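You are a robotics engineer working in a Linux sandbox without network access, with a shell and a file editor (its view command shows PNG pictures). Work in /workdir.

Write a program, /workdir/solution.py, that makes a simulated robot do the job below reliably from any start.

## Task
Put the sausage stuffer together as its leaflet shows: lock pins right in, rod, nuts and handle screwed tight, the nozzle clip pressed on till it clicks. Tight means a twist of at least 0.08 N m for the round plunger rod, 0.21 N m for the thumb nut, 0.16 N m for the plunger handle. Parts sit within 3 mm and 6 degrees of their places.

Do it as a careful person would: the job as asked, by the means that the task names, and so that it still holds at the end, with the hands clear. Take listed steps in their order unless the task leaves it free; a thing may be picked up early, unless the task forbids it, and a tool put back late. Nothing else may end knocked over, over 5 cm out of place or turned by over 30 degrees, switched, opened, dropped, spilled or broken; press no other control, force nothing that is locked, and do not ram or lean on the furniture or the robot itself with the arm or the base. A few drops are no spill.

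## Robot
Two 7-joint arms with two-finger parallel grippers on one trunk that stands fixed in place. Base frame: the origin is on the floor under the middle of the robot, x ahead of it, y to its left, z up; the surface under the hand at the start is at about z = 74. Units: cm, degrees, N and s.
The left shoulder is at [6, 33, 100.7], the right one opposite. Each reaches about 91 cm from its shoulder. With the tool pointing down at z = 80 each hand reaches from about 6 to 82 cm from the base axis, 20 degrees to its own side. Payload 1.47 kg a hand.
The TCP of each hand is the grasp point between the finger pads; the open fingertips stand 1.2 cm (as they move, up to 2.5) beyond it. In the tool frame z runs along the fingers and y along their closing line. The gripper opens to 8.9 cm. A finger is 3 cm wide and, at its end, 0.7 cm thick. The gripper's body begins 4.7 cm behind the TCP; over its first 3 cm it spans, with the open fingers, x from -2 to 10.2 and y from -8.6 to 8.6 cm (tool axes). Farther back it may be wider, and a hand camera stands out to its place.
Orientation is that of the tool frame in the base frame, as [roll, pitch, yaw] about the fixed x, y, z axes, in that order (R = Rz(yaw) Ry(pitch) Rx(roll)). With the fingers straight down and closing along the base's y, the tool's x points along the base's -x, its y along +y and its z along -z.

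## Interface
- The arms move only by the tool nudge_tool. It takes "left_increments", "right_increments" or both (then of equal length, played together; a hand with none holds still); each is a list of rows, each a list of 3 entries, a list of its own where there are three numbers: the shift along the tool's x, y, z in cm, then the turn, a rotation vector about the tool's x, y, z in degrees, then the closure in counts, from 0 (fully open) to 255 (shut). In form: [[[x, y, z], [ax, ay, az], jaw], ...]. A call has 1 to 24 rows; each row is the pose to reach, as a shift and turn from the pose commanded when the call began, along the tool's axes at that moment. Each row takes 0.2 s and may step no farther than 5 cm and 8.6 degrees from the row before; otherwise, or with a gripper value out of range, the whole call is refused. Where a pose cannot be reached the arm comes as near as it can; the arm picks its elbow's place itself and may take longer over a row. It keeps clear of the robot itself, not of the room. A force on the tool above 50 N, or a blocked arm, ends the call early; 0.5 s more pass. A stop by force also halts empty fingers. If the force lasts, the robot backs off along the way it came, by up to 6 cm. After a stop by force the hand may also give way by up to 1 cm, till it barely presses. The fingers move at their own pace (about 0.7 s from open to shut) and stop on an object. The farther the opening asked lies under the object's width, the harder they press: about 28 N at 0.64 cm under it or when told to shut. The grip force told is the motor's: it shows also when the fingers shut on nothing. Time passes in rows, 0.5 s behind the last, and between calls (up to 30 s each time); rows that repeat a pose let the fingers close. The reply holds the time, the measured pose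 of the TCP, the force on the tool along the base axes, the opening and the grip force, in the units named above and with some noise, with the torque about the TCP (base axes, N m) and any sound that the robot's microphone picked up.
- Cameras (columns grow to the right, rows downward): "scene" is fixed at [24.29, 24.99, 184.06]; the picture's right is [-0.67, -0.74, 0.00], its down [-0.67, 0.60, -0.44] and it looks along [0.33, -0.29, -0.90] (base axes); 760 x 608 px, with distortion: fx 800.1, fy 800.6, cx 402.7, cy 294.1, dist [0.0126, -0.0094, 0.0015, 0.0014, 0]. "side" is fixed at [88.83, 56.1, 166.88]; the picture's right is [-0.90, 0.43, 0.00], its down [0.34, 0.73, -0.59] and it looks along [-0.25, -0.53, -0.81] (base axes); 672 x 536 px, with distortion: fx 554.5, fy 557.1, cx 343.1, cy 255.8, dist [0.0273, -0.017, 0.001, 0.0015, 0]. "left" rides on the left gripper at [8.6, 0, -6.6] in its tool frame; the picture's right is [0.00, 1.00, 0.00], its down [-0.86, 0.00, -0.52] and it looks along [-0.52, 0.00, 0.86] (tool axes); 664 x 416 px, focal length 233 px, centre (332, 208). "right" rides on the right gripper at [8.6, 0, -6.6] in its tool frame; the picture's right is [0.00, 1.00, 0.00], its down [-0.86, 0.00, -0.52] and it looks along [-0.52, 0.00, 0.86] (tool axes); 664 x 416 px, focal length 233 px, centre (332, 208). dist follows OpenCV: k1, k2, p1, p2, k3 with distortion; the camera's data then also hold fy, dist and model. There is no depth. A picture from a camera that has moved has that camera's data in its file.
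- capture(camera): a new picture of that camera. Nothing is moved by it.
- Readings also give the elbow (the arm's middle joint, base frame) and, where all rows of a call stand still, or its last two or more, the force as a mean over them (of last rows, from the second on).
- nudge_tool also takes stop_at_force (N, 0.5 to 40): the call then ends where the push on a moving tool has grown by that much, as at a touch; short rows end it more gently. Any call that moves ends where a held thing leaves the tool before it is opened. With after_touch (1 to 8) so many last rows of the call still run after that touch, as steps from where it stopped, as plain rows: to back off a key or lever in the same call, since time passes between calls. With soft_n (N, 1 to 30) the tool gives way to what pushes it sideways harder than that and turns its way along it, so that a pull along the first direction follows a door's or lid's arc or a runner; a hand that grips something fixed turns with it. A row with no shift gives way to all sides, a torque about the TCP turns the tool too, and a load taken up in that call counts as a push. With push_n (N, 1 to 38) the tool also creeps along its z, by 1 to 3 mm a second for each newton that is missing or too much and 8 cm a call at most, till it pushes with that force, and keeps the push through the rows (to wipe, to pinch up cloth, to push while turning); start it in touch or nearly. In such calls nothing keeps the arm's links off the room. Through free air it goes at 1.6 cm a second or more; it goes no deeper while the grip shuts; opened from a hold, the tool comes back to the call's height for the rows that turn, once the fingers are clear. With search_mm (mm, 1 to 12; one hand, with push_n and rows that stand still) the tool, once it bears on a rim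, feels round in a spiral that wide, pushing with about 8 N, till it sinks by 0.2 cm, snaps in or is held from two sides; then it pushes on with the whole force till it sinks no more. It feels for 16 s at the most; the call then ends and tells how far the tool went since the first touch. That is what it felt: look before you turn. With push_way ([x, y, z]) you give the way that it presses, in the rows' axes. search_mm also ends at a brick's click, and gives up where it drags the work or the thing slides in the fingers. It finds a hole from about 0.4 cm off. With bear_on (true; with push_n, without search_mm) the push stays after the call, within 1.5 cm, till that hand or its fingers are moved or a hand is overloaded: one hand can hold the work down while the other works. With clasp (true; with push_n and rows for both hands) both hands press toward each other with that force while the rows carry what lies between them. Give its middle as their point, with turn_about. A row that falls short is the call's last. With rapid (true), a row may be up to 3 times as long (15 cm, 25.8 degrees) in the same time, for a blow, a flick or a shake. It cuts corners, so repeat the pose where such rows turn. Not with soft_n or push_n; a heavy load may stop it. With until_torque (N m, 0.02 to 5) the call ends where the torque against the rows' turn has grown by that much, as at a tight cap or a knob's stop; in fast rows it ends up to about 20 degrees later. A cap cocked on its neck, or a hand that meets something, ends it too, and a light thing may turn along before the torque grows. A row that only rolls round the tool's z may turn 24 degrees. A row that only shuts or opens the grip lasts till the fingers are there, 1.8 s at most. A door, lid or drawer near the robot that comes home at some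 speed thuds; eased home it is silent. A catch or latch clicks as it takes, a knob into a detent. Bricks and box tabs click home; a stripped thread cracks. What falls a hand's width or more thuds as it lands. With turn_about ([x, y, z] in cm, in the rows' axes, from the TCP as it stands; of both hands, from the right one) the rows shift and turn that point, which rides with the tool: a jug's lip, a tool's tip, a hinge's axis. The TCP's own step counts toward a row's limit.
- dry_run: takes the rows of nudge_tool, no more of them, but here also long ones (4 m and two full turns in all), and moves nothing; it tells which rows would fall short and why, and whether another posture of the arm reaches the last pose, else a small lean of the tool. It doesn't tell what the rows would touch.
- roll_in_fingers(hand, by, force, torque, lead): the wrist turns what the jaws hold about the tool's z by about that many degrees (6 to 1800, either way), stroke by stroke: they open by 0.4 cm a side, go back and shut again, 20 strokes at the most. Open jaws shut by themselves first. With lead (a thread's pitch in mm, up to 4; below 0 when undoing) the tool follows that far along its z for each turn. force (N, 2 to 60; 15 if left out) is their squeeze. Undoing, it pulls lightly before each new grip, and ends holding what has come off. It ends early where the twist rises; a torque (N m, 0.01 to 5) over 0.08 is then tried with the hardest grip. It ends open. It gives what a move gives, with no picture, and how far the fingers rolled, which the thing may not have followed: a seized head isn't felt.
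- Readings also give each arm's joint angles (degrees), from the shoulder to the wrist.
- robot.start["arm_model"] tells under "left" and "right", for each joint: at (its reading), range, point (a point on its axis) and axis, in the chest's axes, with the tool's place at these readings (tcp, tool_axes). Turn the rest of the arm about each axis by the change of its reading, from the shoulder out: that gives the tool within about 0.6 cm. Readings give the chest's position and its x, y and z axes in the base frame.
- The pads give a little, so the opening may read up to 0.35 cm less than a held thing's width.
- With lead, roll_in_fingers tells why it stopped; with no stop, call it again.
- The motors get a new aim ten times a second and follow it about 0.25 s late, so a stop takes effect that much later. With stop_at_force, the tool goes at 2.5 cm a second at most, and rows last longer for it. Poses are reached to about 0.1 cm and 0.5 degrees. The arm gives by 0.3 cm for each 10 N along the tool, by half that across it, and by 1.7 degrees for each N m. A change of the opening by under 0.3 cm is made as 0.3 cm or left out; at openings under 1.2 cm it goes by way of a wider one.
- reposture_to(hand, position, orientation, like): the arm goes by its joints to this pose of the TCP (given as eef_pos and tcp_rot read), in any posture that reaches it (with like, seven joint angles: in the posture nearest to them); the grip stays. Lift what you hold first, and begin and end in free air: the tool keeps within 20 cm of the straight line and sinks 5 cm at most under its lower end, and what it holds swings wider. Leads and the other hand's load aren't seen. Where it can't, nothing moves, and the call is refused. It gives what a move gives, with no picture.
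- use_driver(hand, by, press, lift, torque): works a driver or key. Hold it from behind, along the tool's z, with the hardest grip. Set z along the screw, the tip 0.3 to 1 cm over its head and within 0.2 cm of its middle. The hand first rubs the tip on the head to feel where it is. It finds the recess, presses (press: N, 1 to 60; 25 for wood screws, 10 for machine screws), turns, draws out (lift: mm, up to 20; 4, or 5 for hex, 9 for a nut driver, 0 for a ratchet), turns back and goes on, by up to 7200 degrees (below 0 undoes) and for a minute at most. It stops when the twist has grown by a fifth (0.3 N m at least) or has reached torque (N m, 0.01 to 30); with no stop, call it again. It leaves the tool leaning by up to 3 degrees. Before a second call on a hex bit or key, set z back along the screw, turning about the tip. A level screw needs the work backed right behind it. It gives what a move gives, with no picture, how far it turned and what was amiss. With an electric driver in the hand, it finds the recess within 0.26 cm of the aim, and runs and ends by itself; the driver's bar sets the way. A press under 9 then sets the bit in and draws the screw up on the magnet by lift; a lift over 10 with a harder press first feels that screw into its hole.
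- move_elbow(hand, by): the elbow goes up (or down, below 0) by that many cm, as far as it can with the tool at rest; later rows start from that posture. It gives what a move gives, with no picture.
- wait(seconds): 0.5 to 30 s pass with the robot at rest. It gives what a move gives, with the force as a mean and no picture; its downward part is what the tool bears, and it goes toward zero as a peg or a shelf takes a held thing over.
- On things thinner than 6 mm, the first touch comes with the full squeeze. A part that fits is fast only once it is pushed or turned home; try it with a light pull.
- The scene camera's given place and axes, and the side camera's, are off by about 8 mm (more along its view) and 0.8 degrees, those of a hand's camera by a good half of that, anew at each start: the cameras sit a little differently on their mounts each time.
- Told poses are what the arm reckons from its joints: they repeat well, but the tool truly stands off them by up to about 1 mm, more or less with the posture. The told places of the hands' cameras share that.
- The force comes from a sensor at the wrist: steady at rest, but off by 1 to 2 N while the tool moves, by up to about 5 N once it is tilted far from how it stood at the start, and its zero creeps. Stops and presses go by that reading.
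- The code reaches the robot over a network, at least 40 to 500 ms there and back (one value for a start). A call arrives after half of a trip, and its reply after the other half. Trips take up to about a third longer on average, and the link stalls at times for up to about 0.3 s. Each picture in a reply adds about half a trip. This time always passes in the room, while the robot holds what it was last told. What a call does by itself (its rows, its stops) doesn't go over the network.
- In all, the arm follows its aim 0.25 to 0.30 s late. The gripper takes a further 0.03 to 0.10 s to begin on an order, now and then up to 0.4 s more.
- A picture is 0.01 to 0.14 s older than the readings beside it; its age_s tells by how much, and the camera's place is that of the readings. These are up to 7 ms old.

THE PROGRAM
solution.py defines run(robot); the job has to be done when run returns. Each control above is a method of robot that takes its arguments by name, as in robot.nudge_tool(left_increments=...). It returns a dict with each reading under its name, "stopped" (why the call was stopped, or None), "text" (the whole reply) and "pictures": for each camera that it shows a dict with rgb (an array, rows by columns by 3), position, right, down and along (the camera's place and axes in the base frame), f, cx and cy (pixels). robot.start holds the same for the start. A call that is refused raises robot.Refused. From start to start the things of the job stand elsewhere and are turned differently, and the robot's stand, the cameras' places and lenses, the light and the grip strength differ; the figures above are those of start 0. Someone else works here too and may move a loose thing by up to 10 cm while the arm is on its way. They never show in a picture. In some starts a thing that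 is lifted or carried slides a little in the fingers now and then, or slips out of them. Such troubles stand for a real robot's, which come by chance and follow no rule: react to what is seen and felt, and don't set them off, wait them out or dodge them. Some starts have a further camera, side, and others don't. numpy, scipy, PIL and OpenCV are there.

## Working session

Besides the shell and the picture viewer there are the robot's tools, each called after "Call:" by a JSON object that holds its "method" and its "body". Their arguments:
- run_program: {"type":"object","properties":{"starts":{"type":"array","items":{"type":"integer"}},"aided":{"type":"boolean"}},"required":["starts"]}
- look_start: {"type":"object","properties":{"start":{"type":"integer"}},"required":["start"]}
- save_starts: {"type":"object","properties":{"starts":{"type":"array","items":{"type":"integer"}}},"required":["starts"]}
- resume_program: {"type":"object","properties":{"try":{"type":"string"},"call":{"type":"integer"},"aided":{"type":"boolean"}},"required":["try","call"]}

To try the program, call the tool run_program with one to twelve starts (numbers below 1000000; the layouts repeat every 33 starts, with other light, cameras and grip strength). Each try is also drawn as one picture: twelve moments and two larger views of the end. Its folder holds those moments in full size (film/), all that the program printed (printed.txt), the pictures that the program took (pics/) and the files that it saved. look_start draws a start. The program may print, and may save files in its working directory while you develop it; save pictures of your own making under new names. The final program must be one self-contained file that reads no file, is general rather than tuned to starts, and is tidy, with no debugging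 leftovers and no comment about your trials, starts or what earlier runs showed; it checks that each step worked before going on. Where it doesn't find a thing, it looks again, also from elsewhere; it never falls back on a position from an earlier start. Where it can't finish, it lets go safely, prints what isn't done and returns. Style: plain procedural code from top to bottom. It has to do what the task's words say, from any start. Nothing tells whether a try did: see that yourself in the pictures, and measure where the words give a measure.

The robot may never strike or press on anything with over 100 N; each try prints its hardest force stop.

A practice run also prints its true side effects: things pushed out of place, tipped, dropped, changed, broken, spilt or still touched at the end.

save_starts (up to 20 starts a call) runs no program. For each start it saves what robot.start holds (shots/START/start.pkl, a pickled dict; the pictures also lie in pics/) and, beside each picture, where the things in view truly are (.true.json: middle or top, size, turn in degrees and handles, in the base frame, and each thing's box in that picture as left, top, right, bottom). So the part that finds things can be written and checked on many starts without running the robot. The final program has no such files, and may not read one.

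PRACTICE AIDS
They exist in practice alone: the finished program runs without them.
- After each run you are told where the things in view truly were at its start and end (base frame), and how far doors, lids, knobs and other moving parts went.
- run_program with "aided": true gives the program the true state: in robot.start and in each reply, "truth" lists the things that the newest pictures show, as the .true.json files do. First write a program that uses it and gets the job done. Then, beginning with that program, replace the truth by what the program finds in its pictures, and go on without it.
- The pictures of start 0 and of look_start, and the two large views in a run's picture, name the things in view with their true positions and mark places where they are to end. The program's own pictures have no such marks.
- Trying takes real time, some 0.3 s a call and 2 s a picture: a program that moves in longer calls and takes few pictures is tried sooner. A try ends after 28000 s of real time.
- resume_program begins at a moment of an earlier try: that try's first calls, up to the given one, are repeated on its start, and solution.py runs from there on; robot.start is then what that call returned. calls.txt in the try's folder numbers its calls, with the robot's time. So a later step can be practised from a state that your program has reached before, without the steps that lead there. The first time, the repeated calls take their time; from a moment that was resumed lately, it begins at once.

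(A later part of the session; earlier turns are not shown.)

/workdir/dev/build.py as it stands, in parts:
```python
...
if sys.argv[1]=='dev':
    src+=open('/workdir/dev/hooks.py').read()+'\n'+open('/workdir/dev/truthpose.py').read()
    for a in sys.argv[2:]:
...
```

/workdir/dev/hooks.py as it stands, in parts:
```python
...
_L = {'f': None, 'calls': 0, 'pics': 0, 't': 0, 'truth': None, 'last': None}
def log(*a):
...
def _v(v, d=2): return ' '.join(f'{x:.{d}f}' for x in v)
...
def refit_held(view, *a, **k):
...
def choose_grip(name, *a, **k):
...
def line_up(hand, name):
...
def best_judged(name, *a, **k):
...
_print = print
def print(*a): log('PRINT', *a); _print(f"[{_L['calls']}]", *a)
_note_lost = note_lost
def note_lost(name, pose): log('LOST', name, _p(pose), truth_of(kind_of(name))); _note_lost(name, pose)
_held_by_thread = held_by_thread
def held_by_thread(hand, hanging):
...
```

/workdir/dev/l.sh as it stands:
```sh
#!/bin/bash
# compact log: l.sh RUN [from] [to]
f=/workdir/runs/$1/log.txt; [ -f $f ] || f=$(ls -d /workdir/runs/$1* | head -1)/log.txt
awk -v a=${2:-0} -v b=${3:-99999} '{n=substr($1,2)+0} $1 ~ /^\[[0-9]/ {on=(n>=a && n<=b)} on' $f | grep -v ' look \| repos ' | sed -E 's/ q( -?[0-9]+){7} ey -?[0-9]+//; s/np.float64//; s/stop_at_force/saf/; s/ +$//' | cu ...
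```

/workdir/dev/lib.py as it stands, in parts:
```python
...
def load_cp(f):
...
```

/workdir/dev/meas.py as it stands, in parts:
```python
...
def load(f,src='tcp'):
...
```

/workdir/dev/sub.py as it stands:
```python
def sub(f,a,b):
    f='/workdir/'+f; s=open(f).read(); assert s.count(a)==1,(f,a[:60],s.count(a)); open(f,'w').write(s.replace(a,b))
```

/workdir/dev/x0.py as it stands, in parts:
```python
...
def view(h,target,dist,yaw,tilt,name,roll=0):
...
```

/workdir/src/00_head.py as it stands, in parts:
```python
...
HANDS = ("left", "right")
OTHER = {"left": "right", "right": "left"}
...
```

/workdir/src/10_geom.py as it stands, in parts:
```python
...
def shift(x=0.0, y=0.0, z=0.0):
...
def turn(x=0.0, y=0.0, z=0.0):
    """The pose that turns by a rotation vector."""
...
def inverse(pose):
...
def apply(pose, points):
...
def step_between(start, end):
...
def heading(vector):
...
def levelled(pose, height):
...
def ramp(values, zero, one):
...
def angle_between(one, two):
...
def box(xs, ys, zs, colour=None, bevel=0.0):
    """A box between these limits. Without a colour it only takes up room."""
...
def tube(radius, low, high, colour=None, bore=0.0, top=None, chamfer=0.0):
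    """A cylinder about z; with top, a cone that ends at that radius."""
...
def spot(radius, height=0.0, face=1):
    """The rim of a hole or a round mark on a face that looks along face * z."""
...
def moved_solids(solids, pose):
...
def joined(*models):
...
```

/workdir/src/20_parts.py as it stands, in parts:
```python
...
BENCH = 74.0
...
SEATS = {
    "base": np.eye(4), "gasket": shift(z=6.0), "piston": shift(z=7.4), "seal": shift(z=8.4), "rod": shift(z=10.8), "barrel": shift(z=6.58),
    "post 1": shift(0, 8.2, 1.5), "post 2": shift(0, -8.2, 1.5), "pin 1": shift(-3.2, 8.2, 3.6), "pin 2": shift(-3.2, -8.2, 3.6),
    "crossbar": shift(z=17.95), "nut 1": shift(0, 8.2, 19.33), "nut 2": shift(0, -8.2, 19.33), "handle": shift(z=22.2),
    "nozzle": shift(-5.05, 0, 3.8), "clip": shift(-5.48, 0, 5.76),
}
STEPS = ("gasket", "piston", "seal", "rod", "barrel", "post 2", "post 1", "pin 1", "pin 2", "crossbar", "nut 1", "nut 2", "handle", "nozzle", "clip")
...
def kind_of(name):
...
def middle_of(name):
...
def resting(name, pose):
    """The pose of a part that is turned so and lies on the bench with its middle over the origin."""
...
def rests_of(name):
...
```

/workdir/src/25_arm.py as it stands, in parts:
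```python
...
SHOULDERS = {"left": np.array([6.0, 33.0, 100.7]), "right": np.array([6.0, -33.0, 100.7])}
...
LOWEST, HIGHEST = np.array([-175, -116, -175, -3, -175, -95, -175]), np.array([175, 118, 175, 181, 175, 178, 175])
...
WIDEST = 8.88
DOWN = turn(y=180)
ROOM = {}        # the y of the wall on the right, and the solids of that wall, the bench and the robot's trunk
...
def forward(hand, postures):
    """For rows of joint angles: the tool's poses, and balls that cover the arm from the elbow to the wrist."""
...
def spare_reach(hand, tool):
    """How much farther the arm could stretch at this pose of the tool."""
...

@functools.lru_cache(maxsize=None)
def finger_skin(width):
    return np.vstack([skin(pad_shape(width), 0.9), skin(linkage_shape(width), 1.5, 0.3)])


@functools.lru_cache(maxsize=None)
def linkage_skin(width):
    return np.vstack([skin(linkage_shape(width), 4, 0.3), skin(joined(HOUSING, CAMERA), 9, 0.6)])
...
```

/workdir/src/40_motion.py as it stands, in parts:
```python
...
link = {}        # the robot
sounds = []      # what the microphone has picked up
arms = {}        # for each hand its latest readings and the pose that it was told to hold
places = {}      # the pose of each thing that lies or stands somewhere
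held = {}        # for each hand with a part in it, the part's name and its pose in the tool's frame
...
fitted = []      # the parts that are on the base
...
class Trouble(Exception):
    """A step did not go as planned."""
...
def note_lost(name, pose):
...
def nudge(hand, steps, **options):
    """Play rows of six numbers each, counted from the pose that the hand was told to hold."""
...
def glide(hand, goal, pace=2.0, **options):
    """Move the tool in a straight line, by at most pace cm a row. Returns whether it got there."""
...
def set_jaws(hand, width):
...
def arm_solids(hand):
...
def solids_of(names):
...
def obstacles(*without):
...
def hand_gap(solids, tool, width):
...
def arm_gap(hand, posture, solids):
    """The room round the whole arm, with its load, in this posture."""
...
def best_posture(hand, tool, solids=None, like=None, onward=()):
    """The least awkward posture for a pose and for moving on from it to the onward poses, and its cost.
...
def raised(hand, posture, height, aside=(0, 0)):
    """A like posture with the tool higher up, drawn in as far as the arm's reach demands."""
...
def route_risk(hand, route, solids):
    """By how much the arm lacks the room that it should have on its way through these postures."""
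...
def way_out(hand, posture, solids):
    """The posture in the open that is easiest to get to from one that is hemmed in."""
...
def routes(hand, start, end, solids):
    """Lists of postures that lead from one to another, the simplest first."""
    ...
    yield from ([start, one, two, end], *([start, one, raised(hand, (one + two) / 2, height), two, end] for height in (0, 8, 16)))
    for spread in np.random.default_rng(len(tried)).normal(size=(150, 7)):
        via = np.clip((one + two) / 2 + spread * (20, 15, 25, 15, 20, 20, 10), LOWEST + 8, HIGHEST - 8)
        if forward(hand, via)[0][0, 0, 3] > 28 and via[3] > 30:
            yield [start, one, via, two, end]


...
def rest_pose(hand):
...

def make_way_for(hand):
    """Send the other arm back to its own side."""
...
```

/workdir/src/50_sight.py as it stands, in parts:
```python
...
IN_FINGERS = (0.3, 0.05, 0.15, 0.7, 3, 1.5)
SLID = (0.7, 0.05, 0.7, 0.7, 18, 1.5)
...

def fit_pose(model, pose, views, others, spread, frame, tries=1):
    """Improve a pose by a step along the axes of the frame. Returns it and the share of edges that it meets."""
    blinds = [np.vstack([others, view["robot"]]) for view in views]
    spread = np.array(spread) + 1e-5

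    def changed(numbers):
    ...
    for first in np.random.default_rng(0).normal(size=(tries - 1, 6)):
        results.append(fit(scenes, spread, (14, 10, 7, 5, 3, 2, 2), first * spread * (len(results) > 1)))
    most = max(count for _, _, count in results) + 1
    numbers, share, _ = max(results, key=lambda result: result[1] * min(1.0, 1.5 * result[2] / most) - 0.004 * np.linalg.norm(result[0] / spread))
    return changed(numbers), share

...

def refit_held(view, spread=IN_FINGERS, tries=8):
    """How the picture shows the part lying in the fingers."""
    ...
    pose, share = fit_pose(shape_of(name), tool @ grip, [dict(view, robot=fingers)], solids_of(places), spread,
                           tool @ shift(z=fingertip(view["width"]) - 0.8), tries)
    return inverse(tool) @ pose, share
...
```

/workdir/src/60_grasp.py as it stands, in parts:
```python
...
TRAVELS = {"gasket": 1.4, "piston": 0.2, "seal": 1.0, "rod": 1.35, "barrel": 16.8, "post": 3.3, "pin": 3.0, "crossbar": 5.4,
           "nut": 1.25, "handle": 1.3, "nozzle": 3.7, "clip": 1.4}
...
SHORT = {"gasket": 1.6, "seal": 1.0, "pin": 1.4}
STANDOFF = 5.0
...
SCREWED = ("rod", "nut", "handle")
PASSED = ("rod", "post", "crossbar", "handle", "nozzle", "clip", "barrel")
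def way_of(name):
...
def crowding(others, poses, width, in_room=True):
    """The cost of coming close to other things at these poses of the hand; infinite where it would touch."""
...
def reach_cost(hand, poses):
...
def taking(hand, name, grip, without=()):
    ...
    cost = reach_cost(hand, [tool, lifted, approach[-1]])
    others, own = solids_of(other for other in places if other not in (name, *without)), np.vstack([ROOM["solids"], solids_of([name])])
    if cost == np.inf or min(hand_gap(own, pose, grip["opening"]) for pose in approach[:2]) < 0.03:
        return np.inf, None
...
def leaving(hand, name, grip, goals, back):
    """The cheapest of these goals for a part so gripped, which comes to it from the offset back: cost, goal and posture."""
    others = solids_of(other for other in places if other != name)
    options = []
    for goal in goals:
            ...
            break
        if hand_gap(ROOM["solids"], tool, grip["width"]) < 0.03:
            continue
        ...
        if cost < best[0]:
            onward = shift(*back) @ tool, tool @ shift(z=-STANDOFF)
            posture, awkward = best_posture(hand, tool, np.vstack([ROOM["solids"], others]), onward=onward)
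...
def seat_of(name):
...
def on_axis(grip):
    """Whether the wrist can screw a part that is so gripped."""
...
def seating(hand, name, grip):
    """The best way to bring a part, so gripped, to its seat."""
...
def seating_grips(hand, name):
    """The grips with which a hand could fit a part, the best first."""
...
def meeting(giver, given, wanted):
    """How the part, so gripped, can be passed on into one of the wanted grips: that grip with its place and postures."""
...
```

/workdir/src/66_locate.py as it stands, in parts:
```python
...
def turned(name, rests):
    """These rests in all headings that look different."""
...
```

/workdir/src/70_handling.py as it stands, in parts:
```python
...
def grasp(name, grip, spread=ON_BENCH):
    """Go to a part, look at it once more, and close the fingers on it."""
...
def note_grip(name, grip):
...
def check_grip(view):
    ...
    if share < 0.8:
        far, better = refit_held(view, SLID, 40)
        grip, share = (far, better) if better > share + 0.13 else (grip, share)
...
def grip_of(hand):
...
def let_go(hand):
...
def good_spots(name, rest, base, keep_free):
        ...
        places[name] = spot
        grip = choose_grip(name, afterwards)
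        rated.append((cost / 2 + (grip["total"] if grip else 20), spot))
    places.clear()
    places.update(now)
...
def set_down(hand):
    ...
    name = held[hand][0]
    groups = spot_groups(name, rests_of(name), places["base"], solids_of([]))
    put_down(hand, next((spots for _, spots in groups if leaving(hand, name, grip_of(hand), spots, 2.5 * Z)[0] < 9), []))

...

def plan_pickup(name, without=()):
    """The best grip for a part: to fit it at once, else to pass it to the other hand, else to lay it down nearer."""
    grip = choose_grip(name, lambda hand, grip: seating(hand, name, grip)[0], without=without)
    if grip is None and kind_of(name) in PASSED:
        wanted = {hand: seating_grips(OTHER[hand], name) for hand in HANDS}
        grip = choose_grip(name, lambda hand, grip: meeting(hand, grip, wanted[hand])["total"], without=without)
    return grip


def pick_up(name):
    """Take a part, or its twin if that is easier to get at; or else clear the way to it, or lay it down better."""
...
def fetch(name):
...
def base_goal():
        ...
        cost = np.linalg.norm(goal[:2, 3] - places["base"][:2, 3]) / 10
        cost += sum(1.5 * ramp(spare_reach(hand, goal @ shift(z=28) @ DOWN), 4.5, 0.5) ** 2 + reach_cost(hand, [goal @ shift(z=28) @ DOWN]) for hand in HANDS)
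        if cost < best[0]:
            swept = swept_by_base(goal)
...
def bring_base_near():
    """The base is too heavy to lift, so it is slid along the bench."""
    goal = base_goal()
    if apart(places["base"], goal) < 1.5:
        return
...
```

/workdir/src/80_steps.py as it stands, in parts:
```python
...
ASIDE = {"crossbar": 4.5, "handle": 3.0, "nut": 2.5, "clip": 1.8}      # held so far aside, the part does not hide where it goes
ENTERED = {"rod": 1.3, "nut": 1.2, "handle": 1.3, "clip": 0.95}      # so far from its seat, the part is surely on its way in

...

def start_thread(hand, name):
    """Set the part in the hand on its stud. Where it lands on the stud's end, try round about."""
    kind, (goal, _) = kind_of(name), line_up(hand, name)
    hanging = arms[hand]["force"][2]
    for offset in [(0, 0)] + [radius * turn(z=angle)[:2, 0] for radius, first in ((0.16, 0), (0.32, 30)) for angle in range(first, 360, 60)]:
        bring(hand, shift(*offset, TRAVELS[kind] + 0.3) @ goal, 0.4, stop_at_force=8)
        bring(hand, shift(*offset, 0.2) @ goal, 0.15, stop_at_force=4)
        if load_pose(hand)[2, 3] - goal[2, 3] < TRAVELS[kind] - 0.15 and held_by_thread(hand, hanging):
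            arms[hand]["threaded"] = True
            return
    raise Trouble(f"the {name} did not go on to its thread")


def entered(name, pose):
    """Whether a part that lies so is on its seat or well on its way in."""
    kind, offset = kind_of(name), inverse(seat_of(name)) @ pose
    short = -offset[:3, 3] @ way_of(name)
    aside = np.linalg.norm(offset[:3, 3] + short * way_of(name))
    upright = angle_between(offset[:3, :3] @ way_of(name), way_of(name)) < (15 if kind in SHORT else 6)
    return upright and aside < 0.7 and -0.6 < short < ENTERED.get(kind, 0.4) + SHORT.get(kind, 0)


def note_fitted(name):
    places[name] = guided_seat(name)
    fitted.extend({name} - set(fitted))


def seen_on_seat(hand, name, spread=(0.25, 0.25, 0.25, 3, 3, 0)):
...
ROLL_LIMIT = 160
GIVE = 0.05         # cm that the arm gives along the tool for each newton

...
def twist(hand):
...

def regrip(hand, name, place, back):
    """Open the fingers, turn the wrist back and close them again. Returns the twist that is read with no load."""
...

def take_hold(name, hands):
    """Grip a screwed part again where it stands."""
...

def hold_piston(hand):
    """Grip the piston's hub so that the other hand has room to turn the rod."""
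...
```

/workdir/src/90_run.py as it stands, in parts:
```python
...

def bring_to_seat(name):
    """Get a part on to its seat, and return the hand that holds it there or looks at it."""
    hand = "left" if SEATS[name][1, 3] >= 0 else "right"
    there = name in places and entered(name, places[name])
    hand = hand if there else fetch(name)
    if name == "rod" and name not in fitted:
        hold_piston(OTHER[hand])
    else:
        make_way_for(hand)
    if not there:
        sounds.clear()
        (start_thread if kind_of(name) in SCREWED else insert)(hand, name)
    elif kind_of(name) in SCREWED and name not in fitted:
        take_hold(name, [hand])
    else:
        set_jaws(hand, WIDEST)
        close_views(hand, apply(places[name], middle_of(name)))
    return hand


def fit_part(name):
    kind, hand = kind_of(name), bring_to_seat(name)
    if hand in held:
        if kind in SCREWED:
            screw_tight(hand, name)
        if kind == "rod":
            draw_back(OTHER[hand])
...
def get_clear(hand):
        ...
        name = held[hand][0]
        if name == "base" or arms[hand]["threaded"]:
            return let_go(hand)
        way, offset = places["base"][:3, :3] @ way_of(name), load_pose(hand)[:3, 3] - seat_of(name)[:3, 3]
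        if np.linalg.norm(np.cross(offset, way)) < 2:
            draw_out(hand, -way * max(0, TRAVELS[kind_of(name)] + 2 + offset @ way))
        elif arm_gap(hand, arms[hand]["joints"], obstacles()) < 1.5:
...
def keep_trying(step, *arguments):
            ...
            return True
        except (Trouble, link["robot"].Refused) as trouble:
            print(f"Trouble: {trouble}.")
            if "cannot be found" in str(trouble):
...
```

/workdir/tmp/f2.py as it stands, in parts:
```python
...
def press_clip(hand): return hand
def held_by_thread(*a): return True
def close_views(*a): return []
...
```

```bash
cd /workdir && W=150 dev/l.sh 038_start24 557 630 | grep -v "judged\|] find\|nudge" | sed -E 's/^\[([0-9]+) [0-9]+s\]/\1/; s/ cpu.*//' | uniq -c | sed -n 19,70p | cut -c5-
```

```text
  1 557 grip handle ('left', '57.00 27.00 77.60 | -180.0 0.0 -126.0', (0.42))
 41 557 grip handle None
  1 557 grip handle ('left', '62.35 26.03 76.66 | 180.0 0.0 -109.0', (0.0))
  2 557 grip handle None
  1 557 grip handle ('left', '62.35 26.03 76.66 | 180.0 0.0 -109.0', (0.0))
  2 557 grip handle None
  1 557 grip handle ('left', '62.35 26.03 76.66 | 180.0 0.0 -109.0', (0.0))
  1 557 grip handle ('left', '39.00 21.00 77.60 | 180.0 0.0 90.0', (0.46))
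  1 557 grip handle ('left', '48.00 30.00 77.60 | 180.0 0.0 -90.0', (0.41))
  1 557 grip handle ('left', '57.00 27.00 77.60 | 180.0 0.0 90.0', (0.42))
  1 557 grip handle ('left', '54.00 24.00 77.60 | 180.0 0.0 -54.0', (0.43))
  1 557 grip handle ('left', '48.00 30.00 77.60 | 180.0 0.0 126.0', (0.41))
  1 557 grip handle ('left', '39.00 15.00 77.60 | 180.0 0.0 -54.0', (0.73))
  1 557 grip handle ('left', '48.00 27.00 77.60 | 180.0 0.0 -18.0', (0.42))
  1 557 grip handle ('left', '57.00 24.00 77.60 | 180.0 0.0 -18.0', (0.42))
  1 557 grip handle ('left', '39.00 27.00 77.60 | 180.0 0.0 -18.0', (0.54))
  1 557 grip handle ('left', '48.00 27.00 77.60 | 180.0 0.0 18.0', (0.42))
  1 557 grip handle ('left', '39.00 24.00 77.60 | 180.0 0.0 18.0', (2.42))
  1 557 grip handle ('left', '57.00 27.00 77.60 | 180.0 0.0 18.0', (0.42))
  1 557 grip handle ('left', '42.00 24.00 77.60 | -180.0 0.0 -126.0', (0.44))
  1 557 grip handle ('left', '48.00 30.00 77.60 | -180.0 0.0 -126.0', (0.41))
  1 557 grip handle ('left', '57.00 27.00 77.60 | -180.0 0.0 -126.0', (0.42))
 24 557 grip handle None
  1 557 grip handle ('left', '62.35 26.03 76.66 | 180.0 0.0 -109.0', (0.01))
  1 561 refit handle 60.87 26.54 75.11 | 19.0 90.0 0.0 moved 0.01 -0.00 0.01 share 0.64
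  1 561 refit handle 60.86 26.52 75.14 | 19.0 90.0 0.0 moved -0.00 -0.03 0.04 share 0.64
  1 566 held handle change 0.05 0.01 -0.07 -0.07 0.19 -0.24 share 0.63
  1 566 held handle change 0.06 0.01 -0.09 -0.03 0.36 -0.21 share 0.64
  1 568 held handle change 0.02 0.00 -0.02 -0.08 0.10 0.03 share 0.60
  1 568 held handle change 0.02 0.00 -0.03 -0.07 0.14 0.03 share 0.60
  1 573 refit handle 48.39 25.66 75.08 | -108.0 90.0 0.0 moved -0.03 -0.03 0.00 share 0.60
  1 573 grip handle None
  1 573 grip handle ('right', '43.82 25.83 76.94 | 180.0 15.0 -162.0', (3.05))
  1 575 PRINT Trouble: the right arm cannot reach where it should go.
  1 575 RECOVER (False,) held [] lost []
  1 575 grip handle None
  1 575 grip handle ('right', '43.82 25.83 76.94 | 180.0 15.0 -162.0', (3.05))
  1 576 PRINT Trouble: the right arm cannot reach where it should go.
  1 576 RECOVER (True,) held [] lost []
  1 595 grip handle None
  1 595 grip handle ('right', '43.95 25.93 76.99 | 180.0 15.0 -162.1', (4.69))
  1 596 PRINT Trouble: the right arm cannot reach where it should go.
  1 596 RECOVER (False,) held [] lost []
  1 596 grip handle None
  1 596 grip handle ('right', '43.78 25.87 77.02 | -180.0 -45.0 17.9', (5.14))
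  1 602 refit handle 48.46 25.69 75.12 | -107.9 90.0 0.0 moved -0.06 -0.07 0.00 share 0.57
  1 602 refit handle 48.46 25.69 75.13 | -107.9 90.0 0.0 moved -0.06 -0.07 0.00 share 0.57
  1 607 held handle change 0.06 0.04 -0.04 -0.33 -0.62 -0.44 share 0.69
  1 607 held handle change 0.09 0.04 -0.07 -0.34 -0.96 -0.43 share 0.69
  1 612 held handle change -0.06 0.01 0.05 -0.15 0.45 -0.16 share 0.71
  1 612 held handle change -0.12 0.01 0.12 -0.16 1.09 -0.15 share 0.72
  1 615 refit handle 40.29 -1.70 95.67 | 35.7 -18.3 155.1 moved 0.08 -0.14 0.41 share 0.76
```

```bash
cd /workdir && cp -r src src_ctx7 && python3 - <<'EOF'
exec(open('dev/sub.py').read())
import re
F='src/80_steps.py'
s=open(F).read()
def cut(s,a,b,new):
    i=s.index(a); j=s.index(b,i); return s[:i]+new+s[j:]
s=s.replace('''ENTERED = {"rod": 1.3, "nut": 1.2, "handle": 1.3, "clip": 0.95}      # so far from its seat, the part is surely on its way in''',
'''ENTERED = {"post": 2.0, "clip": 0.95}      # so far from its seat, the part is surely on its way in''')
s=cut(s,'def held_by_thread','def note_fitted','''def start_thread(hand, name):
    """Set the part in the hand on its stud: feel the stud's end off centre, then find the place where the part sinks lower."""
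    kind, (goal, _) = kind_of(name), line_up(hand, name)
    round_about = [radius * turn(z=angle)[:2, 0] for radius, first in ((0.16, 0), (0.32, 30)) for angle in range(first, 360, 60)]
    heights = []
    for offset in [0.5 * arms[hand]["aim"][:2, 1], (0, 0)] + round_about:
        bring(hand, shift(*offset, TRAVELS[kind] + 0.4) @ goal, 0.4, stop_at_force=8)
        bring(hand, shift(*offset, 0.2) @ goal, 0.15, stop_at_force=4)
        heights.append(load_pose(hand)[2, 3] - goal[2, 3])
        if len(heights) > 1 and heights[-1] < min(max(heights) - 0.28, TRAVELS[kind] - 0.1):
            arms[hand]["threaded"] = True
            return
    raise Trouble(f"the {name} did not go on to its thread")


def entered(name, pose):
    """Whether a part that lies so is on its seat or on its way in."""
    kind, offset = kind_of(name), inverse(seat_of(name)) @ pose
    short = -offset[:3, 3] @ way_of(name)
    aside = np.linalg.norm(offset[:3, 3] + short * way_of(name))
    tilt = angle_between(offset[:3, :3] @ way_of(name), way_of(name))
    if kind in SCREWED:
        return tilt < 20 and aside < 1.0 and -0.6 < short < 2.0
    return tilt < (15 if kind in SHORT else 6) and aside < 0.7 and -0.6 < short < (0.95 if kind == "clip" else 0.4) + SHORT.get(kind, 0)


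''')
s=s.replace("GIVE = 0.05 ","GIVE = 0.07 ")
s=cut(s,'def regrip','def hold_piston','''def regrip(hand, name, place):
    """Open the fingers, turn the wrist back and close them again. Returns the twist that is read with no load."""
    back = rolled(hand) + ROLL_LIMIT
    set_jaws(hand, arms[hand]["gripped"] + 1.3)
    if name == "handle":
        back = max(back, 0) // 180 * 180
        glide(hand, upright(hand, place + 2.4 * Z), 1.3)
    roll(hand, -back)
    unloaded = twist(hand)
    there = glide(hand, upright(hand, place), 0.7, stop_at_force=8)
    if there:
        set_jaws(hand, 0)
    if not there or abs(arms[hand]["width"] - arms[hand]["gripped"]) > 0.45:
        raise Trouble(f"the fingers lost their hold on the {name}")
    return unloaded


def bear_down(hand, force):
    """Nothing keeps the plunger from turning with its handle but the friction under the piston, which grows with this push."""
    wanted = arms[hand]["force"][2] + force
    for _ in range(1 + force // 10):
        nudge(hand, [np.array([0, 0, GIVE * (wanted - arms[hand]["force"][2]), 0, 0, 0])] * 2)


def tighten(hand, name, place):
    """Turn on in small steps till the twist is well above what is asked, or something slips above it."""
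    unloaded, twists, tight = regrip(hand, name, place), [0.0], TIGHT[kind_of(name)]
    if name == "handle":
        bear_down(hand, 22)
        unloaded = max(unloaded, twist(hand))
    while len(twists) < 20 and np.mean(twists[-2:]) < 1.5 * tight:
        nudge(hand, [np.array([0, 0, 0, 0, 0, 4.0])] * 2)
        twists.append(twist(hand) - unloaded)
    if name == "handle":
        glide(hand, upright(hand, place))
    return len(twists) < 20 or np.mean(twists[-6:]) > 1.15 * tight


def align_handle(hand, place):
    """Turn the tight handle on, and the plunger with it, till it lies along the crossbar."""
    angle = (heading(load_pose(hand)[:3, 0]) - heading(places["base"][:3, 0])) % 180
    for _ in range(2):
        regrip(hand, "handle", place)
        roll(hand, angle / 2, pace=12)


def screw_tight(hand, name):
    """Screw on the part in the hand, which has entered its thread."""
    kind = kind_of(name)
    place = np.r_[load_pose(hand)[:2, 3], arms[hand]["pose"][2, 3]]
    lowest = place[2] + min(0, seat_of(name)[2, 3] - load_pose(hand)[2, 3]) - 0.1
    for _ in range(26):
        regrip(hand, name, place)
        angle = min(ROLL_LIMIT - rolled(hand), 180 if kind == "handle" else 320)
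        sink, before = PITCH[kind] * angle / 360, rolled(hand)
        if kind == "handle":
            bear_down(hand, 5)
        stopped = roll(hand, angle, sink, until_torque=0.065)["stopped"]
        place[2] = max(lowest, place[2] - sink * (rolled(hand) - before) / angle)
        if (stopped or place[2] == lowest) and tighten(hand, name, place):
            return align_handle(hand, place) if kind == "handle" else None
    raise Trouble(f"the {name} does not come tight")


def take_hold(name):
    """Grip a part again that stands on its thread, and return the hand."""
    def room(hand, grip):
        return crowding(arm_solids(OTHER[hand]), [grip["tool"], grip["tool"] @ shift(z=-STANDOFF)], WIDEST) if on_axis(grip) else np.inf

    grip = choose_grip(name, room, [hand for hand in HANDS if arms[hand]["jaw"] < 255])
    if grip is None:
        raise Trouble(f"no hand can turn the {name}")
    grasp(name, grip, (0.2, 0.2, 0.2, 0, 0, 5))
    note_grip(name, grip)
    arms[grip["hand"]]["threaded"] = True
    return grip["hand"]


def find_on_thread(hand, name):
    """See how high a part stands on its thread, and how it is turned."""
    views = close_views(hand, apply(seat_of(name), middle_of(name)))
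    poses = [guided_seat(name) @ shift(z=0.3) @ turn(z=angle) for angle in range(0, 180, 15 if name == "handle" else 180)]
    pose, share = best_judged(name, poses, views, (0.2, 0.2, 0.4, 0, 0, 8))
    if share < 0.45:
        note_lost(name, places[name])
        raise Trouble(f"the {name} has come off its thread")
    places[name] = pose


''')
open(F,'w').write(s)

F='src/90_run.py'
s=open(F).read()
s=cut(s,'def bring_to_seat','def fit_part','''def bring_to_seat(name):
    """Get a part on to its seat, and return the hand that holds it there or looks at it."""
    screwed = kind_of(name) in SCREWED and name not in fitted
    if name in places and entered(name, places[name]):
        hand = "left" if seat_of(name)[1, 3] >= 0 else "right"
        for either in HANDS:
            set_jaws(either, WIDEST)
        if not screwed:
            close_views(hand, apply(places[name], middle_of(name)))
            return hand
        find_on_thread(hand, name)
        make_way_for(OTHER[hand])
        if name == "rod":
            hold_piston(OTHER[hand])
        return take_hold(name)
    hand = fetch(name)
    if name == "rod":
        hold_piston(OTHER[hand])
    else:
        make_way_for(hand)
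    sounds.clear()
    (start_thread if screwed else insert)(hand, name)
    return hand


''')
s=s.replace('''        if name == "base" or arms[hand]["threaded"]:
            return let_go(hand)
''','''        if name == "base" or arms[hand]["threaded"]:
            let_go(hand)
            places[name] = levelled(places[name], BENCH) if name == "base" else guided_seat(name)
            return
''')
s=s.replace('''        except (Trouble, link["robot"].Refused) as trouble:
            print(f"Trouble: {trouble}.")''','''        except Exception as trouble:
            print(f"Trouble: {trouble}.")''')
open(F,'w').write(s)

sub('src/50_sight.py','''def fit_pose(model, pose, views, others, spread, frame, tries=1):
    """Improve a pose by a step along the axes of the frame. Returns it and the share of edges that it meets."""
    blinds = [np.vstack([others, view["robot"]]) for view in views]
    spread = np.array(spread) + 1e-5
''','''def fit_pose(model, pose, views, others, spread, frame, tries=1, trust=1):
    """Improve a pose, the less the more it is trusted, by a step along the frame's axes. Returns it and the share of edges that it meets."""
    blinds = [np.vstack([others, view["robot"]]) for view in views]
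    spread = (np.array(spread) + 1e-5) / trust
''')
sub('src/50_sight.py','first * spread * (len(results) > 1)','first * spread * trust * (len(results) > 1)')
sub('src/50_sight.py','''    numbers, share, _ = max(results, key=lambda result: result[1] * min(1.0, 1.5 * result[2] / most) - 0.004 * np.linalg.norm(result[0] / spread))
''','''    scores = [share * min(1.0, 1.5 * count / most) - 0.004 * trust * np.linalg.norm(numbers / spread) for numbers, share, count in results]
    numbers, share, _ = results[np.argmax(scores)]
''')
sub('src/50_sight.py','def refit_held(view, spread=IN_FINGERS, tries=8):','def refit_held(view, spread=IN_FINGERS, tries=8, trust=3):')
sub('src/50_sight.py','- 0.8), tries)','- 0.8), tries, trust)')
sub('src/70_handling.py','refit_held(view, SLID, 40)','refit_held(view, SLID, 40, 1)')
sub('src/60_grasp.py','''        if hand_gap(ROOM["solids"], tool, grip["width"]) < 0.03:''','''        if hand_gap(ROOM["solids"], shift(z=0.4) @ tool, grip["width"]) < 0.03:''')
sub('src/70_handling.py','''    groups = spot_groups(name, rests_of(name), places["base"], solids_of([]))
''','''    groups = spot_groups(name, rests_of(name) + [resting(name, load_pose(hand))], places["base"], solids_of([]))
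''')
sub('src/70_handling.py','''    goal = base_goal()
    if apart''','''    for hand in list(held):
        set_down(hand)
    goal = base_goal()
    if apart''')
sub('src/70_handling.py','''        grip = choose_grip(name, afterwards)
        rated.append((cost / 2 + (grip["total"] if grip else 20), spot))''','''        grip = choose_grip(name, afterwards)
        passing = None if grip else plan_passing(name)
        rated.append((cost / 2 + (grip["total"] if grip else passing["total"] + 5 if passing else 20), spot))''')
sub('src/70_handling.py','''def plan_pickup(name, without=()):
    """The best grip for a part: to fit it at once, else to pass it to the other hand, else to lay it down nearer."""
    grip = choose_grip(name, lambda hand, grip: seating(hand, name, grip)[0], without=without)
    if grip is None and kind_of(name) in PASSED:
        wanted = {hand: seating_grips(OTHER[hand], name) for hand in HANDS}
        grip = choose_grip(name, lambda hand, grip: meeting(hand, grip, wanted[hand])["total"], without=without)
    return grip
''','''def plan_passing(name, without=()):
    """The best grip for a part that is to be passed to the other hand and fitted by that."""
    if kind_of(name) not in PASSED:
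        return None
    wanted = {hand: seating_grips(OTHER[hand], name) for hand in HANDS}
    return choose_grip(name, lambda hand, grip: meeting(hand, grip, wanted[hand])["total"], without=without)


def plan_pickup(name, without=()):
    """The best grip for a part: to fit it at once, else to pass it on."""
    return choose_grip(name, lambda hand, grip: seating(hand, name, grip)[0], without=without) or plan_passing(name, without)
''')
sub('src/60_grasp.py','''    others, own = solids_of(other for other in places if other not in (name, *without)), np.vstack([ROOM["solids"], solids_of([name])])
''','''    others = np.vstack([solids_of(other for other in places if other not in (name, *without)), parked(OTHER[hand])])
    own = np.vstack([ROOM["solids"], solids_of([name])])
''')
sub('src/60_grasp.py','''    others = solids_of(other for other in places if other != name)
    options = []''','''    others = np.vstack([solids_of(other for other in places if other != name), parked(OTHER[hand])])
    options = []''')
sub('src/40_motion.py','''def make_way_for(hand):''','''@functools.lru_cache(maxsize=None)
def parked(hand):
    """The room that a hand takes up at rest."""
    return moved_solids(joined(box((-4, 11), (-9, 9), (-12, 2.5)), tube(7, -35, -12))["solids"], rest_pose(hand))


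def make_way_for(hand):''')
sub('dev/hooks.py',open('dev/hooks.py').read()[open('dev/hooks.py').read().index('_held_by_thread = '):],'''_start_thread = start_thread
def start_thread(hand, name):
    _start_thread(hand, name); log('THREAD', name, _v(step_between(_L['goal'], load_pose(hand))))
_tighten = tighten
def tighten(hand, name, place):
    n = _L['calls']; r = _tighten(hand, name, place); log('TIGHT', name, r, _L['calls'] - n); return r
''')
sub('dev/hooks.py',"def print(*a): log('PRINT', *a);","def print(*a):\n    e = _sys.exc_info()[1]\n    if e is not None and not isinstance(e, (Trouble, link['robot'].Refused)): log('BUG', _tb.format_exc()[-900:])\n    log('PRINT', *a);")
EOF
grep -n "ENTERED\|take_hold" src/*; sed -n 65,68p src/10_geom.py; cat tmp/f2.py | head -70
```

```text
src/80_steps.py:7:ENTERED = {"post": 2.0, "clip": 0.95}      # so far from its seat, the part is surely on its way in
src/80_steps.py:63:        if (goal[:3, 3] - load_pose(hand)[:3, 3]) @ way < ENTERED.get(kind, 0.4):
src/80_steps.py:257:def take_hold(name):
src/90_run.py:34:        return take_hold(name)
def levelled(pose, height):
    return shift(*pose[:2, 3], height) @ turn(z=heading(pose[:3, 0]))


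exec(open('/workdir/dev/fake.py').read())
def screw_tight(hand,name):
    solids=np.vstack([obstacles(),arm_solids(OTHER[hand])]); q=arms[hand]['joints']
    g=min(hand_gap(solids,arms[hand]['pose']@turn(z=a),arms[hand]['width']+1.3) for a in range(0,360,15))
    if g<0.3: note('sweep',name,round(g,2))
    if name=='handle': glide(hand,shift(z=2.4)@arms[hand]['aim']); glide(hand,shift(z=-2.4)@arms[hand]['aim'])
def press_clip(hand): return hand
def held_by_thread(*a): return True
def close_views(*a): return []
def wrap(fn,f):
    old=globals()[fn]
    def new(*a,**k): f(*a,**k); return old(*a,**k)
    globals()[fn]=new
OUT=[]
wrap('take',lambda n,g: OUT.append(f"{n.replace(' ','')[:6]}:{g['hand'][0]}{g['total']:.0f}"))
wrap('hand_over',lambda h,p: OUT.append(f">{p['total']:.0f}"))
wrap('put_down',lambda h,s: OUT.append("v"+held[h][0][:3]))
def find_lost(): pass
def dump(tag): pickle.dump({'places':places,'held':held,'mounts':mounts,'wood':{},'arms':arms,'fitted':fitted,'wall':ROOM['wall']},open(f'/workdir/tmp/{tag}.pkl','wb'))
_print=print
def print(*a,**k):
    if 'flush' in k: return _print(*a,**k)
    if not any(o.startswith('!') for o in OUT): dump(f"fail{link['n']}")
    OUT.append('!'+a[0][9:].replace('the ','')[:34]+'!')
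def job(n):
    OUT.clear(); places.update(load_start(n)); t=time.process_time(); link['n']=n
    link['now']='base'; keep_trying(bring_base_near); OUT.append('|%d,%d|'%tuple(places['base'][:2,3].round()))
    for name in STEPS:
        link['now']=name
        if not keep_trying(fit_part,name): OUT.append('FAIL '+name); break
    finish()
    return f"{n} cpu{time.process_time()-t:.0f} "+' '.join(o for o in OUT if not (o[:3] in('gas','pis','sea','rod','bar','pos','cro','nut','noz','han') and o[-1] in '012345' and o[-2] in 'lr'))+(' '+str(NOTES) if NOTES else '')
if __name__=='__main__':
    from multiprocessing import Pool
    with Pool(2) as p:
        for r in p.imap(job,[int(a) for a in sys.argv[1:]] or range(33)): print(r,flush=True)
```

```bash
cd /workdir && python3 - <<'EOF'
exec(open('dev/sub.py').read())
sub('src/90_run.py','''        for either in HANDS:
            set_jaws(either, WIDEST)
''','''        set_jaws(hand, WIDEST)
''')
sub('src/90_run.py','return take_hold(name)','return take_hold(name, [hand] if name == "rod" else HANDS)')
sub('src/80_steps.py','def take_hold(name):','def take_hold(name, hands):')
sub('src/80_steps.py','[hand for hand in HANDS if arms[hand]["jaw"] < 255]','hands')
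sub('src/90_run.py','levelled(places[name], BENCH) if name == "base" else guided_seat(name)','levelled(places[name], BENCH + SEATS[name][2, 3])')
sub('tmp/f2.py','def held_by_thread(*a): return True','''def start_thread(hand,name):
    goal,_=line_up(hand,name); bring(hand,shift(z=0.7)@goal,0.4); arms[hand]['threaded']=True''')
EOF
(OMP_NUM_THREADS=1 timeout 3400 python3 tmp/f2.py > tmp/f2.out 2>&1; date) 
```

```text
Still running in the background as job /tmp/bash_jobs.1000/3ae3b64fd2af (pid 10390).
```

```bash
cd /workdir; cut -c1-260 tmp/f2.out
```

```text
0 cpu55 pin2:l0 vpin vnut |59,0| barrel:r6 pin1:l5 pin2:r5 >1 clip:l4
1 cpu63 pin2:l0 vpin vnut vgas |59,2| barrel:r6 pin1:l6 pin2:r4 >1 clip:l3
2 cpu53 pin1:l0 vpin pin2:r0 vpin vnut |57,5| barrel:r6 pin1:l3 pin2:r5 >1 clip:l5
3 cpu58 pin1:l0 vpin pin2:l0 vpin vnut |59,0| barrel:r6 pin1:l4 pin2:r5 clip:l4
4 cpu64 pin1:l0 vpin pin2:l0 vpin vnut |60,-3| barrel:r6 pin1:l4 pin2:r3 vnut >1 clip:l3
5 cpu56 pin1:l0 vpin pin2:l0 vpin vnut |57,7| barrel:r6 pin1:l4 pin2:r5 >2 clip:l4
6 cpu52 pin2:r0 vpin vnut vbar |61,0| barrel:r6 pin1:l4 pin2:r4 >1 clip:l7
7 cpu58 pin2:l0 vpin vnut vnut vgas |61,0| barrel:r6 pin1:l3 pin2:r4 >1 clip:l4
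8 cpu50 pin1:l0 vpin pin2:r0 vpin |60,0| barrel:r6 pin1:l3 pin2:r3 >1 clip:l3
9 cpu58 pin1:l0 vpin pin2:l0 vpin vnut |56,8| barrel:r6 pin1:l5 pin2:l5 >2 clip:l4
10 cpu59 pin1:l0 vpin pin2:l0 vpin |56,7| barrel:r6 pin1:l3 pin2:l5 >1 clip:l4
11 cpu49 pin1:l0 vpin pin2:r0 vpin vnut |56,6| barrel:r6 pin1:l5 pin2:r5 >1 clip:l3
12 cpu93 pin2:l0 vpin vnut |57,4| barrel:r6 pin1:l4 pin2:r5 >1 clip:l0 vcli clip:l3
```

```bash
cd /workdir && kill -INT 10398; sleep 3; tail -n +14 tmp/f2.out | grep "File.*src" | cut -c1-120 | tail -12; pkill -f tmp/f2.py; ls -la tmp/fail13.pkl 2>/dev/null
```

```text
  File "/workdir/src/90_run.py", line 101, in keep_trying
  File "/workdir/src/90_run.py", line 45, in fit_part
  File "/workdir/src/90_run.py", line 34, in bring_to_seat
  File "/workdir/src/70_handling.py", line 254, in fetch
  File "/workdir/src/70_handling.py", line 235, in pick_up
  File "/workdir/src/70_handling.py", line 184, in move_part
  File "/workdir/src/70_handling.py", line 156, in spot_groups
  File "/workdir/src/70_handling.py", line 146, in good_spots
  File "/workdir/src/70_handling.py", line 214, in plan_passing
  File "/workdir/src/60_grasp.py", line 142, in choose_grip
  File "/workdir/src/60_grasp.py", line 99, in taking
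  File "/workdir/src/40_motion.py", line 133, in best_posture
-rw-r--r-- 1 agent agent 5024 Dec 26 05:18 tmp/fail13.pkl
```

```bash
cd /workdir && cat > tmp/q.py <<'EOF'
exec(open('/workdir/dev/lib.py').read())
load_cp('tmp/fail13.pkl'); print(fitted[-1], held.keys(), ROOM['wall'])
name=STEPS[len(fitted)]
for n in places:
    if n not in fitted: print(n, apply(places[n],middle_of(n) if n in SEATS else (0,0,0)).round(0), end='; ')
print()
for h in HANDS:
    t=time.time(); g=seating_grips(h,name); print(h,len(g),[round(x['total'],1) for x in g[:3]],time.time()-t)
t=time.time(); g=choose_grip(name,lambda h,g:0); print(g and (g['hand'],g['total']),time.time()-t)
t=time.time(); print(plan_passing(name) is None,time.time()-t)
print([(h,spare_reach(h,places['base']@shift(z=z)@DOWN).round(1)) for h in HANDS for z in (26,28,31)])
EOF
OMP_NUM_THREADS=1 python3 tmp/q.py
```

```text
nut 2 dict_keys([]) -49.1
nozzle [62. 43. 77.]; clip [40. 16. 75.]; rails [ 48. -13.  74.]; rack [72. 29. 74.]; cradle [67. 44. 74.]; leaflet [77.  8. 74.]; base [63.  0. 78.]; handle [48. 21. 75.]; 
left 0 [] 0.029538869857788086
right 0 [] 0.026178836822509766
('left', np.float64(0.018679974025768875)) 0.0392453670501709
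True 0.6107709407806396
[('left', np.float64(1.9)), ('left', np.float64(1.1)), ('left', np.float64(-0.2)), ('right', np.float64(1.9)), ('right', np.float64(1.1)), ('right', np.float64(-0.2))]
```

```bash
cd /workdir && python3 - <<'EOF'
exec(open('dev/sub.py').read())
sub('src/70_handling.py','''        passing = None if grip else plan_passing(name)
        rated.append((cost / 2 + (grip["total"] if grip else passing["total"] + 5 if passing else 20), spot))''','''        rated.append((cost / 2 + (grip["total"] if grip else 20 + abs(spot[1, 3]) / 3), spot))''')
s=open('src/70_handling.py').read()
i=s.index('def plan_passing'); j=s.index('def pick_up')
s=s[:i]+'''def plan_pickup(name, without=()):
    """The best grip for a part: to fit it at once, else to pass it to the other hand."""
    grip = choose_grip(name, lambda hand, grip: seating(hand, name, grip)[0], without=without)
    if grip is None and kind_of(name) in PASSED:
        wanted = {hand: seating_grips(OTHER[hand], name) for hand in HANDS}
        grip = choose_grip(name, lambda hand, grip: meeting(hand, grip, wanted[hand])["total"], without=without)
    return grip


'''+s[j:]
open('src/70_handling.py','w').write(s)
sub('src/70_handling.py','''        cost += sum(1.5 * ramp(spare_reach(hand, goal @ shift(z=28) @ DOWN), 4.5, 0.5) ** 2 + reach_cost(hand, [goal @ shift(z=28) @ DOWN]) for hand in HANDS)
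''','''        spare = np.array([spare_reach(hand, goal @ shift(z=29.3) @ DOWN) for hand in HANDS])
        cost += np.sum(3.5 * ramp(spare, 3.8, 0.3) ** 2 + 20 * (spare < 0.4))
''')
sub('src/60_grasp.py','onward = shift(*back) @ tool, tool @ shift(z=-STANDOFF)','onward = shift(*back) @ tool, tool @ shift(z=-3.3)')
sub('tmp/f2.py','p.imap(job','p.imap_unordered(job')
sub('tmp/f2.py',"    link['now']='base';","    import signal; signal.signal(signal.SIGALRM,lambda *a:(_ for _ in ()).throw(KeyboardInterrupt())); signal.alarm(400)\n    try: return job2(n,t)\n    except KeyboardInterrupt: return f'{n} TIMEOUT '+' '.join(OUT)\n    finally: signal.alarm(0)\ndef job2(n,t):\n    link['now']='base';")
EOF
rm -f tmp/fail*.pkl; (OMP_NUM_THREADS=1 timeout 3400 python3 tmp/f2.py $(seq 13 32) > tmp/f2.out 2>&1; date) 
```

```text
Still running in the background as job /tmp/bash_jobs.1000/5a6412a90d82 (pid 11487).
```

```bash
cd /workdir && sort -n tmp/f2.out | sed 's/ barrel:r6//; s/ pin[12]:[lr][0-5]//g' | cut -c1-200
```

```text
13 cpu71 vhan clip:l0 vcli vpin vpin vnut |56,10| >4 clip:l3 ['SHORT handle right 5.27 [ 40.  58.   3.  21.  -2. 109. -49.]']
14 cpu57 vpin vpin vnut |56,7| rod:l9 >0 >1 clip:l4
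15 cpu61 vnut vnut vcro |59,0| pin2:r6 >1 clip:l3
16 cpu72 vhan vpin vpin vnut vgas |56,10| >1 clip:l3
17 cpu69 vpin vpin vnut |58,2| >1 clip:l3
18 cpu55 vpin clip:l0 vcli vpin |59,-1| >1 clip:l3
19 cpu57 vpin clip:l0 vcli vpin |56,7| pin2:l6 >1 clip:l3
20 cpu88 clip:l0 vcli vpin vpin vnut |56,6| rod:l9 >0 vhan >1 clip:l4
21 cpu68 vpin vgas vcro |56,0| pin1:l6 pin2:l6 clip:l4 !left arm has no clear way.! !left arm has no clear way.! vcli clip:l4
22 cpu56 vpin vpin vnut vnut |56,7| >1 clip:l4
23 cpu59 vpin vpin vnut vnut |59,0| >1 clip:l3
24 cpu49 clip:l0 vcli vpin vpin |59,2| >1 clip:l3
25 cpu65 clip:l0 vcli vpin vnut vnut |56,6| vpin >1 clip:l4
26 cpu43 vpin |56,7| vpin >1 clip:r7
27 cpu56 clip:l0 vcli vpin vpin vcro |56,5| >1 clip:l3
28 cpu50 vpin vpin vnut |56,7| pin2:r6 >1 clip:l4
29 cpu56 vpin vpin vnut |56,7| >1 clip:l0 vcli clip:l3
30 cpu42 vnut vgas vcro |60,0| >1 clip:l4
31 cpu41 vnut vpin |58,5| >1 clip:l4
32 cpu81 vpin vnut |58,1| !left arm has no clear way.! !left arm has no clear way.! vpin !left arm has no clear way.! !left arm has no clear way.! vpin !left arm has no clear way.! !left arm has no cl
```

```bash
cd /workdir && grep "^32" tmp/f2.out | sed 's/!left arm has no clear way.!/X/g' | cut -c1-300; cat > tmp/q.py <<'EOF'
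exec(open('/workdir/dev/lib.py').read())
for n in (32,21):
    load_cp(f'tmp/fail{n}.pkl'); print(n,fitted[-1], held.keys(), places['base'][:2,3])
    hand='left'; name=held[hand][0]; kind=kind_of(name); way=places["base"][:3, :3] @ way_of(name)
    cost,goal,posture=seating(hand,name,grip_of(hand)); entry = TRAVELS[kind] - SHORT.get(kind, 0)
    side = places["base"][:3, 0] if kind == "clip" else 0*X
    side = ASIDE.get(kind, 0) * side * (-1 if side @ (goal[:3, 3] - SHOULDERS[hand]) > 0 else 1)
    tool=shift(*side - max(entry + 2, 2.5) * way) @ goal @ inverse(held[hand][1])
    solids = np.vstack([obstacles(), arm_solids(OTHER[hand])]); end=best_posture(hand,tool,solids,posture)[0]; q=arms[hand]['joints']
    print(cost,'from',q.round(0),arms[hand]['pose'][:3,3],'to',end.round(0),tool[:3,3],tool[:3,2],'gaps',arm_gap(hand,q,solids),arm_gap(hand,end,solids))
    print(sorted((round(arm_gap(hand,end,solids_of([p])),2),p) for p in places)[:3], sorted((round(arm_gap(hand,q,solids_of([p])),2),p) for p in places)[:3])
    r=[(route_risk(hand,x,solids),k) for k,x in enumerate(routes(hand,q,end,solids))]; print(sorted(r)[:4])
    for w in (way_out(hand,q,solids),way_out(hand,end,solids)): print(w.round(0),forward(hand,w)[0][0,:3,3],route_risk(hand,[q,w],solids),route_risk(hand,[end,w],solids))
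EOF
OMP_NUM_THREADS=1 python3 tmp/q.py
```

```text
32 cpu81 pin2:l0 vpin vnut |58,1| barrel:r6 pin1:l4 pin2:l4 X X vpin pin2:l4 X X vpin pin2:l4 X X vpin pin2:l5 X X FAIL pin 2 vpin
32 pin 1 dict_keys(['left']) [58.  1.]
1.491578387697273 from [ -21.   36.   12.  112.   44.   75. -148.] [48.9  23.49 78.72] to [ 41.  60.  32. 101.  67. -73. -36.] [49.66 -7.2  79.5 ] [ 0.87  0.   -0.5 ] gaps 2.0000100466711928 1.4499999999130786
[(np.float64(1.45), 'base'), (np.float64(2.5), 'post 2'), (np.float64(3.47), 'nut 2')] [(np.float64(2.63), 'nozzle'), (np.float64(3.59), 'cradle'), (np.float64(4.0), 'barrel')]
[(np.float64(2.127380672260397), 15), (np.float64(2.3430938952952074), 61), (np.float64(2.6648419670588623), 23), (np.float64(3.0002708295048994), 117)]
[ -20.   43.   13.   90.   42.   85. -136.] [57.9  23.49 84.72] 0.0 3.09612333066742
[ 49.  67.  37.  69.  75. -76. -60.] [ 49.66 -16.2   85.5 ] 3.181737813869634 0.0
21 nozzle dict_keys(['left']) [56. -0.]
3.103220505806852 from [ 6. 36.  3. 96. -1. 78.  2.] [51.73 26.05 78.74] to [   5.   23.   49.  136. -113.   60.  142.] [46.68 -0.   83.52] [ 0.87  0.   -0.5 ] gaps 2.0399901812255763 2.163168971396216
[(np.float64(2.16), 'base'), (np.float64(2.28), 'barrel'), (np.float64(2.63), 'seal')] [(np.float64(4.0), 'barrel'), (np.float64(4.0), 'base'), (np.float64(4.0), 'cradle')]
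[(np.float64(1.4595183721128162), 68), (np.float64(2.7715219710210737), 10), (np.float64(2.837190344253062), 45), (np.float64(2.8664945329041673), 77)]
[ 7. 51. -1. 60.  0. 99. -0.] [60.73 26.05 84.74] 0.0 3.0365740682386666
[   6.   32.   61.  122. -105.   71.  128.] [46.68 -9.   89.52] 3.803894778847843 0.0
```

```bash
cd /workdir && python3 - <<'EOF'
exec(open('dev/sub.py').read())
sub('src/40_motion.py','''    for spread in np.random.default_rng(len(tried)).normal(size=(150, 7)):
        via = np.clip((one + two) / 2 + spread * (20, 15, 25, 15, 20, 20, 10), LOWEST + 8, HIGHEST - 8)
        if forward(hand, via)[0][0, 0, 3] > 28 and via[3] > 30:
            yield [start, one, via, two, end]
''','''    near, far = (raised(hand, posture, 100 - z, (38 - x, 0)) for posture in (one, two) for x, _, z in forward(hand, posture)[0][:, :3, 3])
    yield from ([start, near, far, end], [start, one, near, far, end], [start, near, far, two, end], [start, one, near, far, two, end])
    for spread in np.random.default_rng(len(tried)).normal(size=(100, 7)) * (20, 15, 25, 15, 20, 20, 10):
        for first, last in (([start, one], [two, end]), ([start, one, near], [far, two, end])):
            via = np.clip((first[-1] + last[0]) / 2 + spread, LOWEST + 8, HIGHEST - 8)
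            if forward(hand, via)[0][0, 0, 3] > 28 and via[3] > 30:
                yield first + [via] + last
''')
EOF
OMP_NUM_THREADS=1 python3 tmp/q.py | grep "^\[(np.float64([0-9.]*), [0-9]"; sed -i 's/    r=\[(route_risk.*/    r=[(round(float(route_risk(hand,x,solids)),1),k,len(x)) for k,x in enumerate(routes(hand,q,end,solids))]; print("R",sorted(r)[:6],r[24:28])/' tmp/q.py;  OMP_NUM_THREADS=1 python3 tmp/q.py | grep ^R
```

```text
[(np.float64(2.127380672260397), 15), (np.float64(2.3430938952952074), 97), (np.float64(2.6648419670588623), 23), (np.float64(3.0002708295048994), 207)]
[(np.float64(1.4595183721128162), 110), (np.float64(2.7715219710210737), 10), (np.float64(2.837190344253062), 67), (np.float64(2.8664945329041673), 127)]
R [(2.1, 15, 5), (2.3, 97, 5), (2.7, 23, 5), (3.0, 3, 3), (3.0, 9, 3), (3.0, 16, 3)] [(3.5, 24, 4), (3.5, 25, 5), (3.5, 26, 5), (3.5, 27, 6)]
R [(1.5, 110, 5), (2.8, 10, 4), (2.8, 67, 5), (2.9, 127, 5), (3.0, 13, 3), (3.0, 19, 5)] [(3.2, 24, 4), (3.2, 25, 5), (3.2, 26, 5), (3.2, 27, 6)]
```

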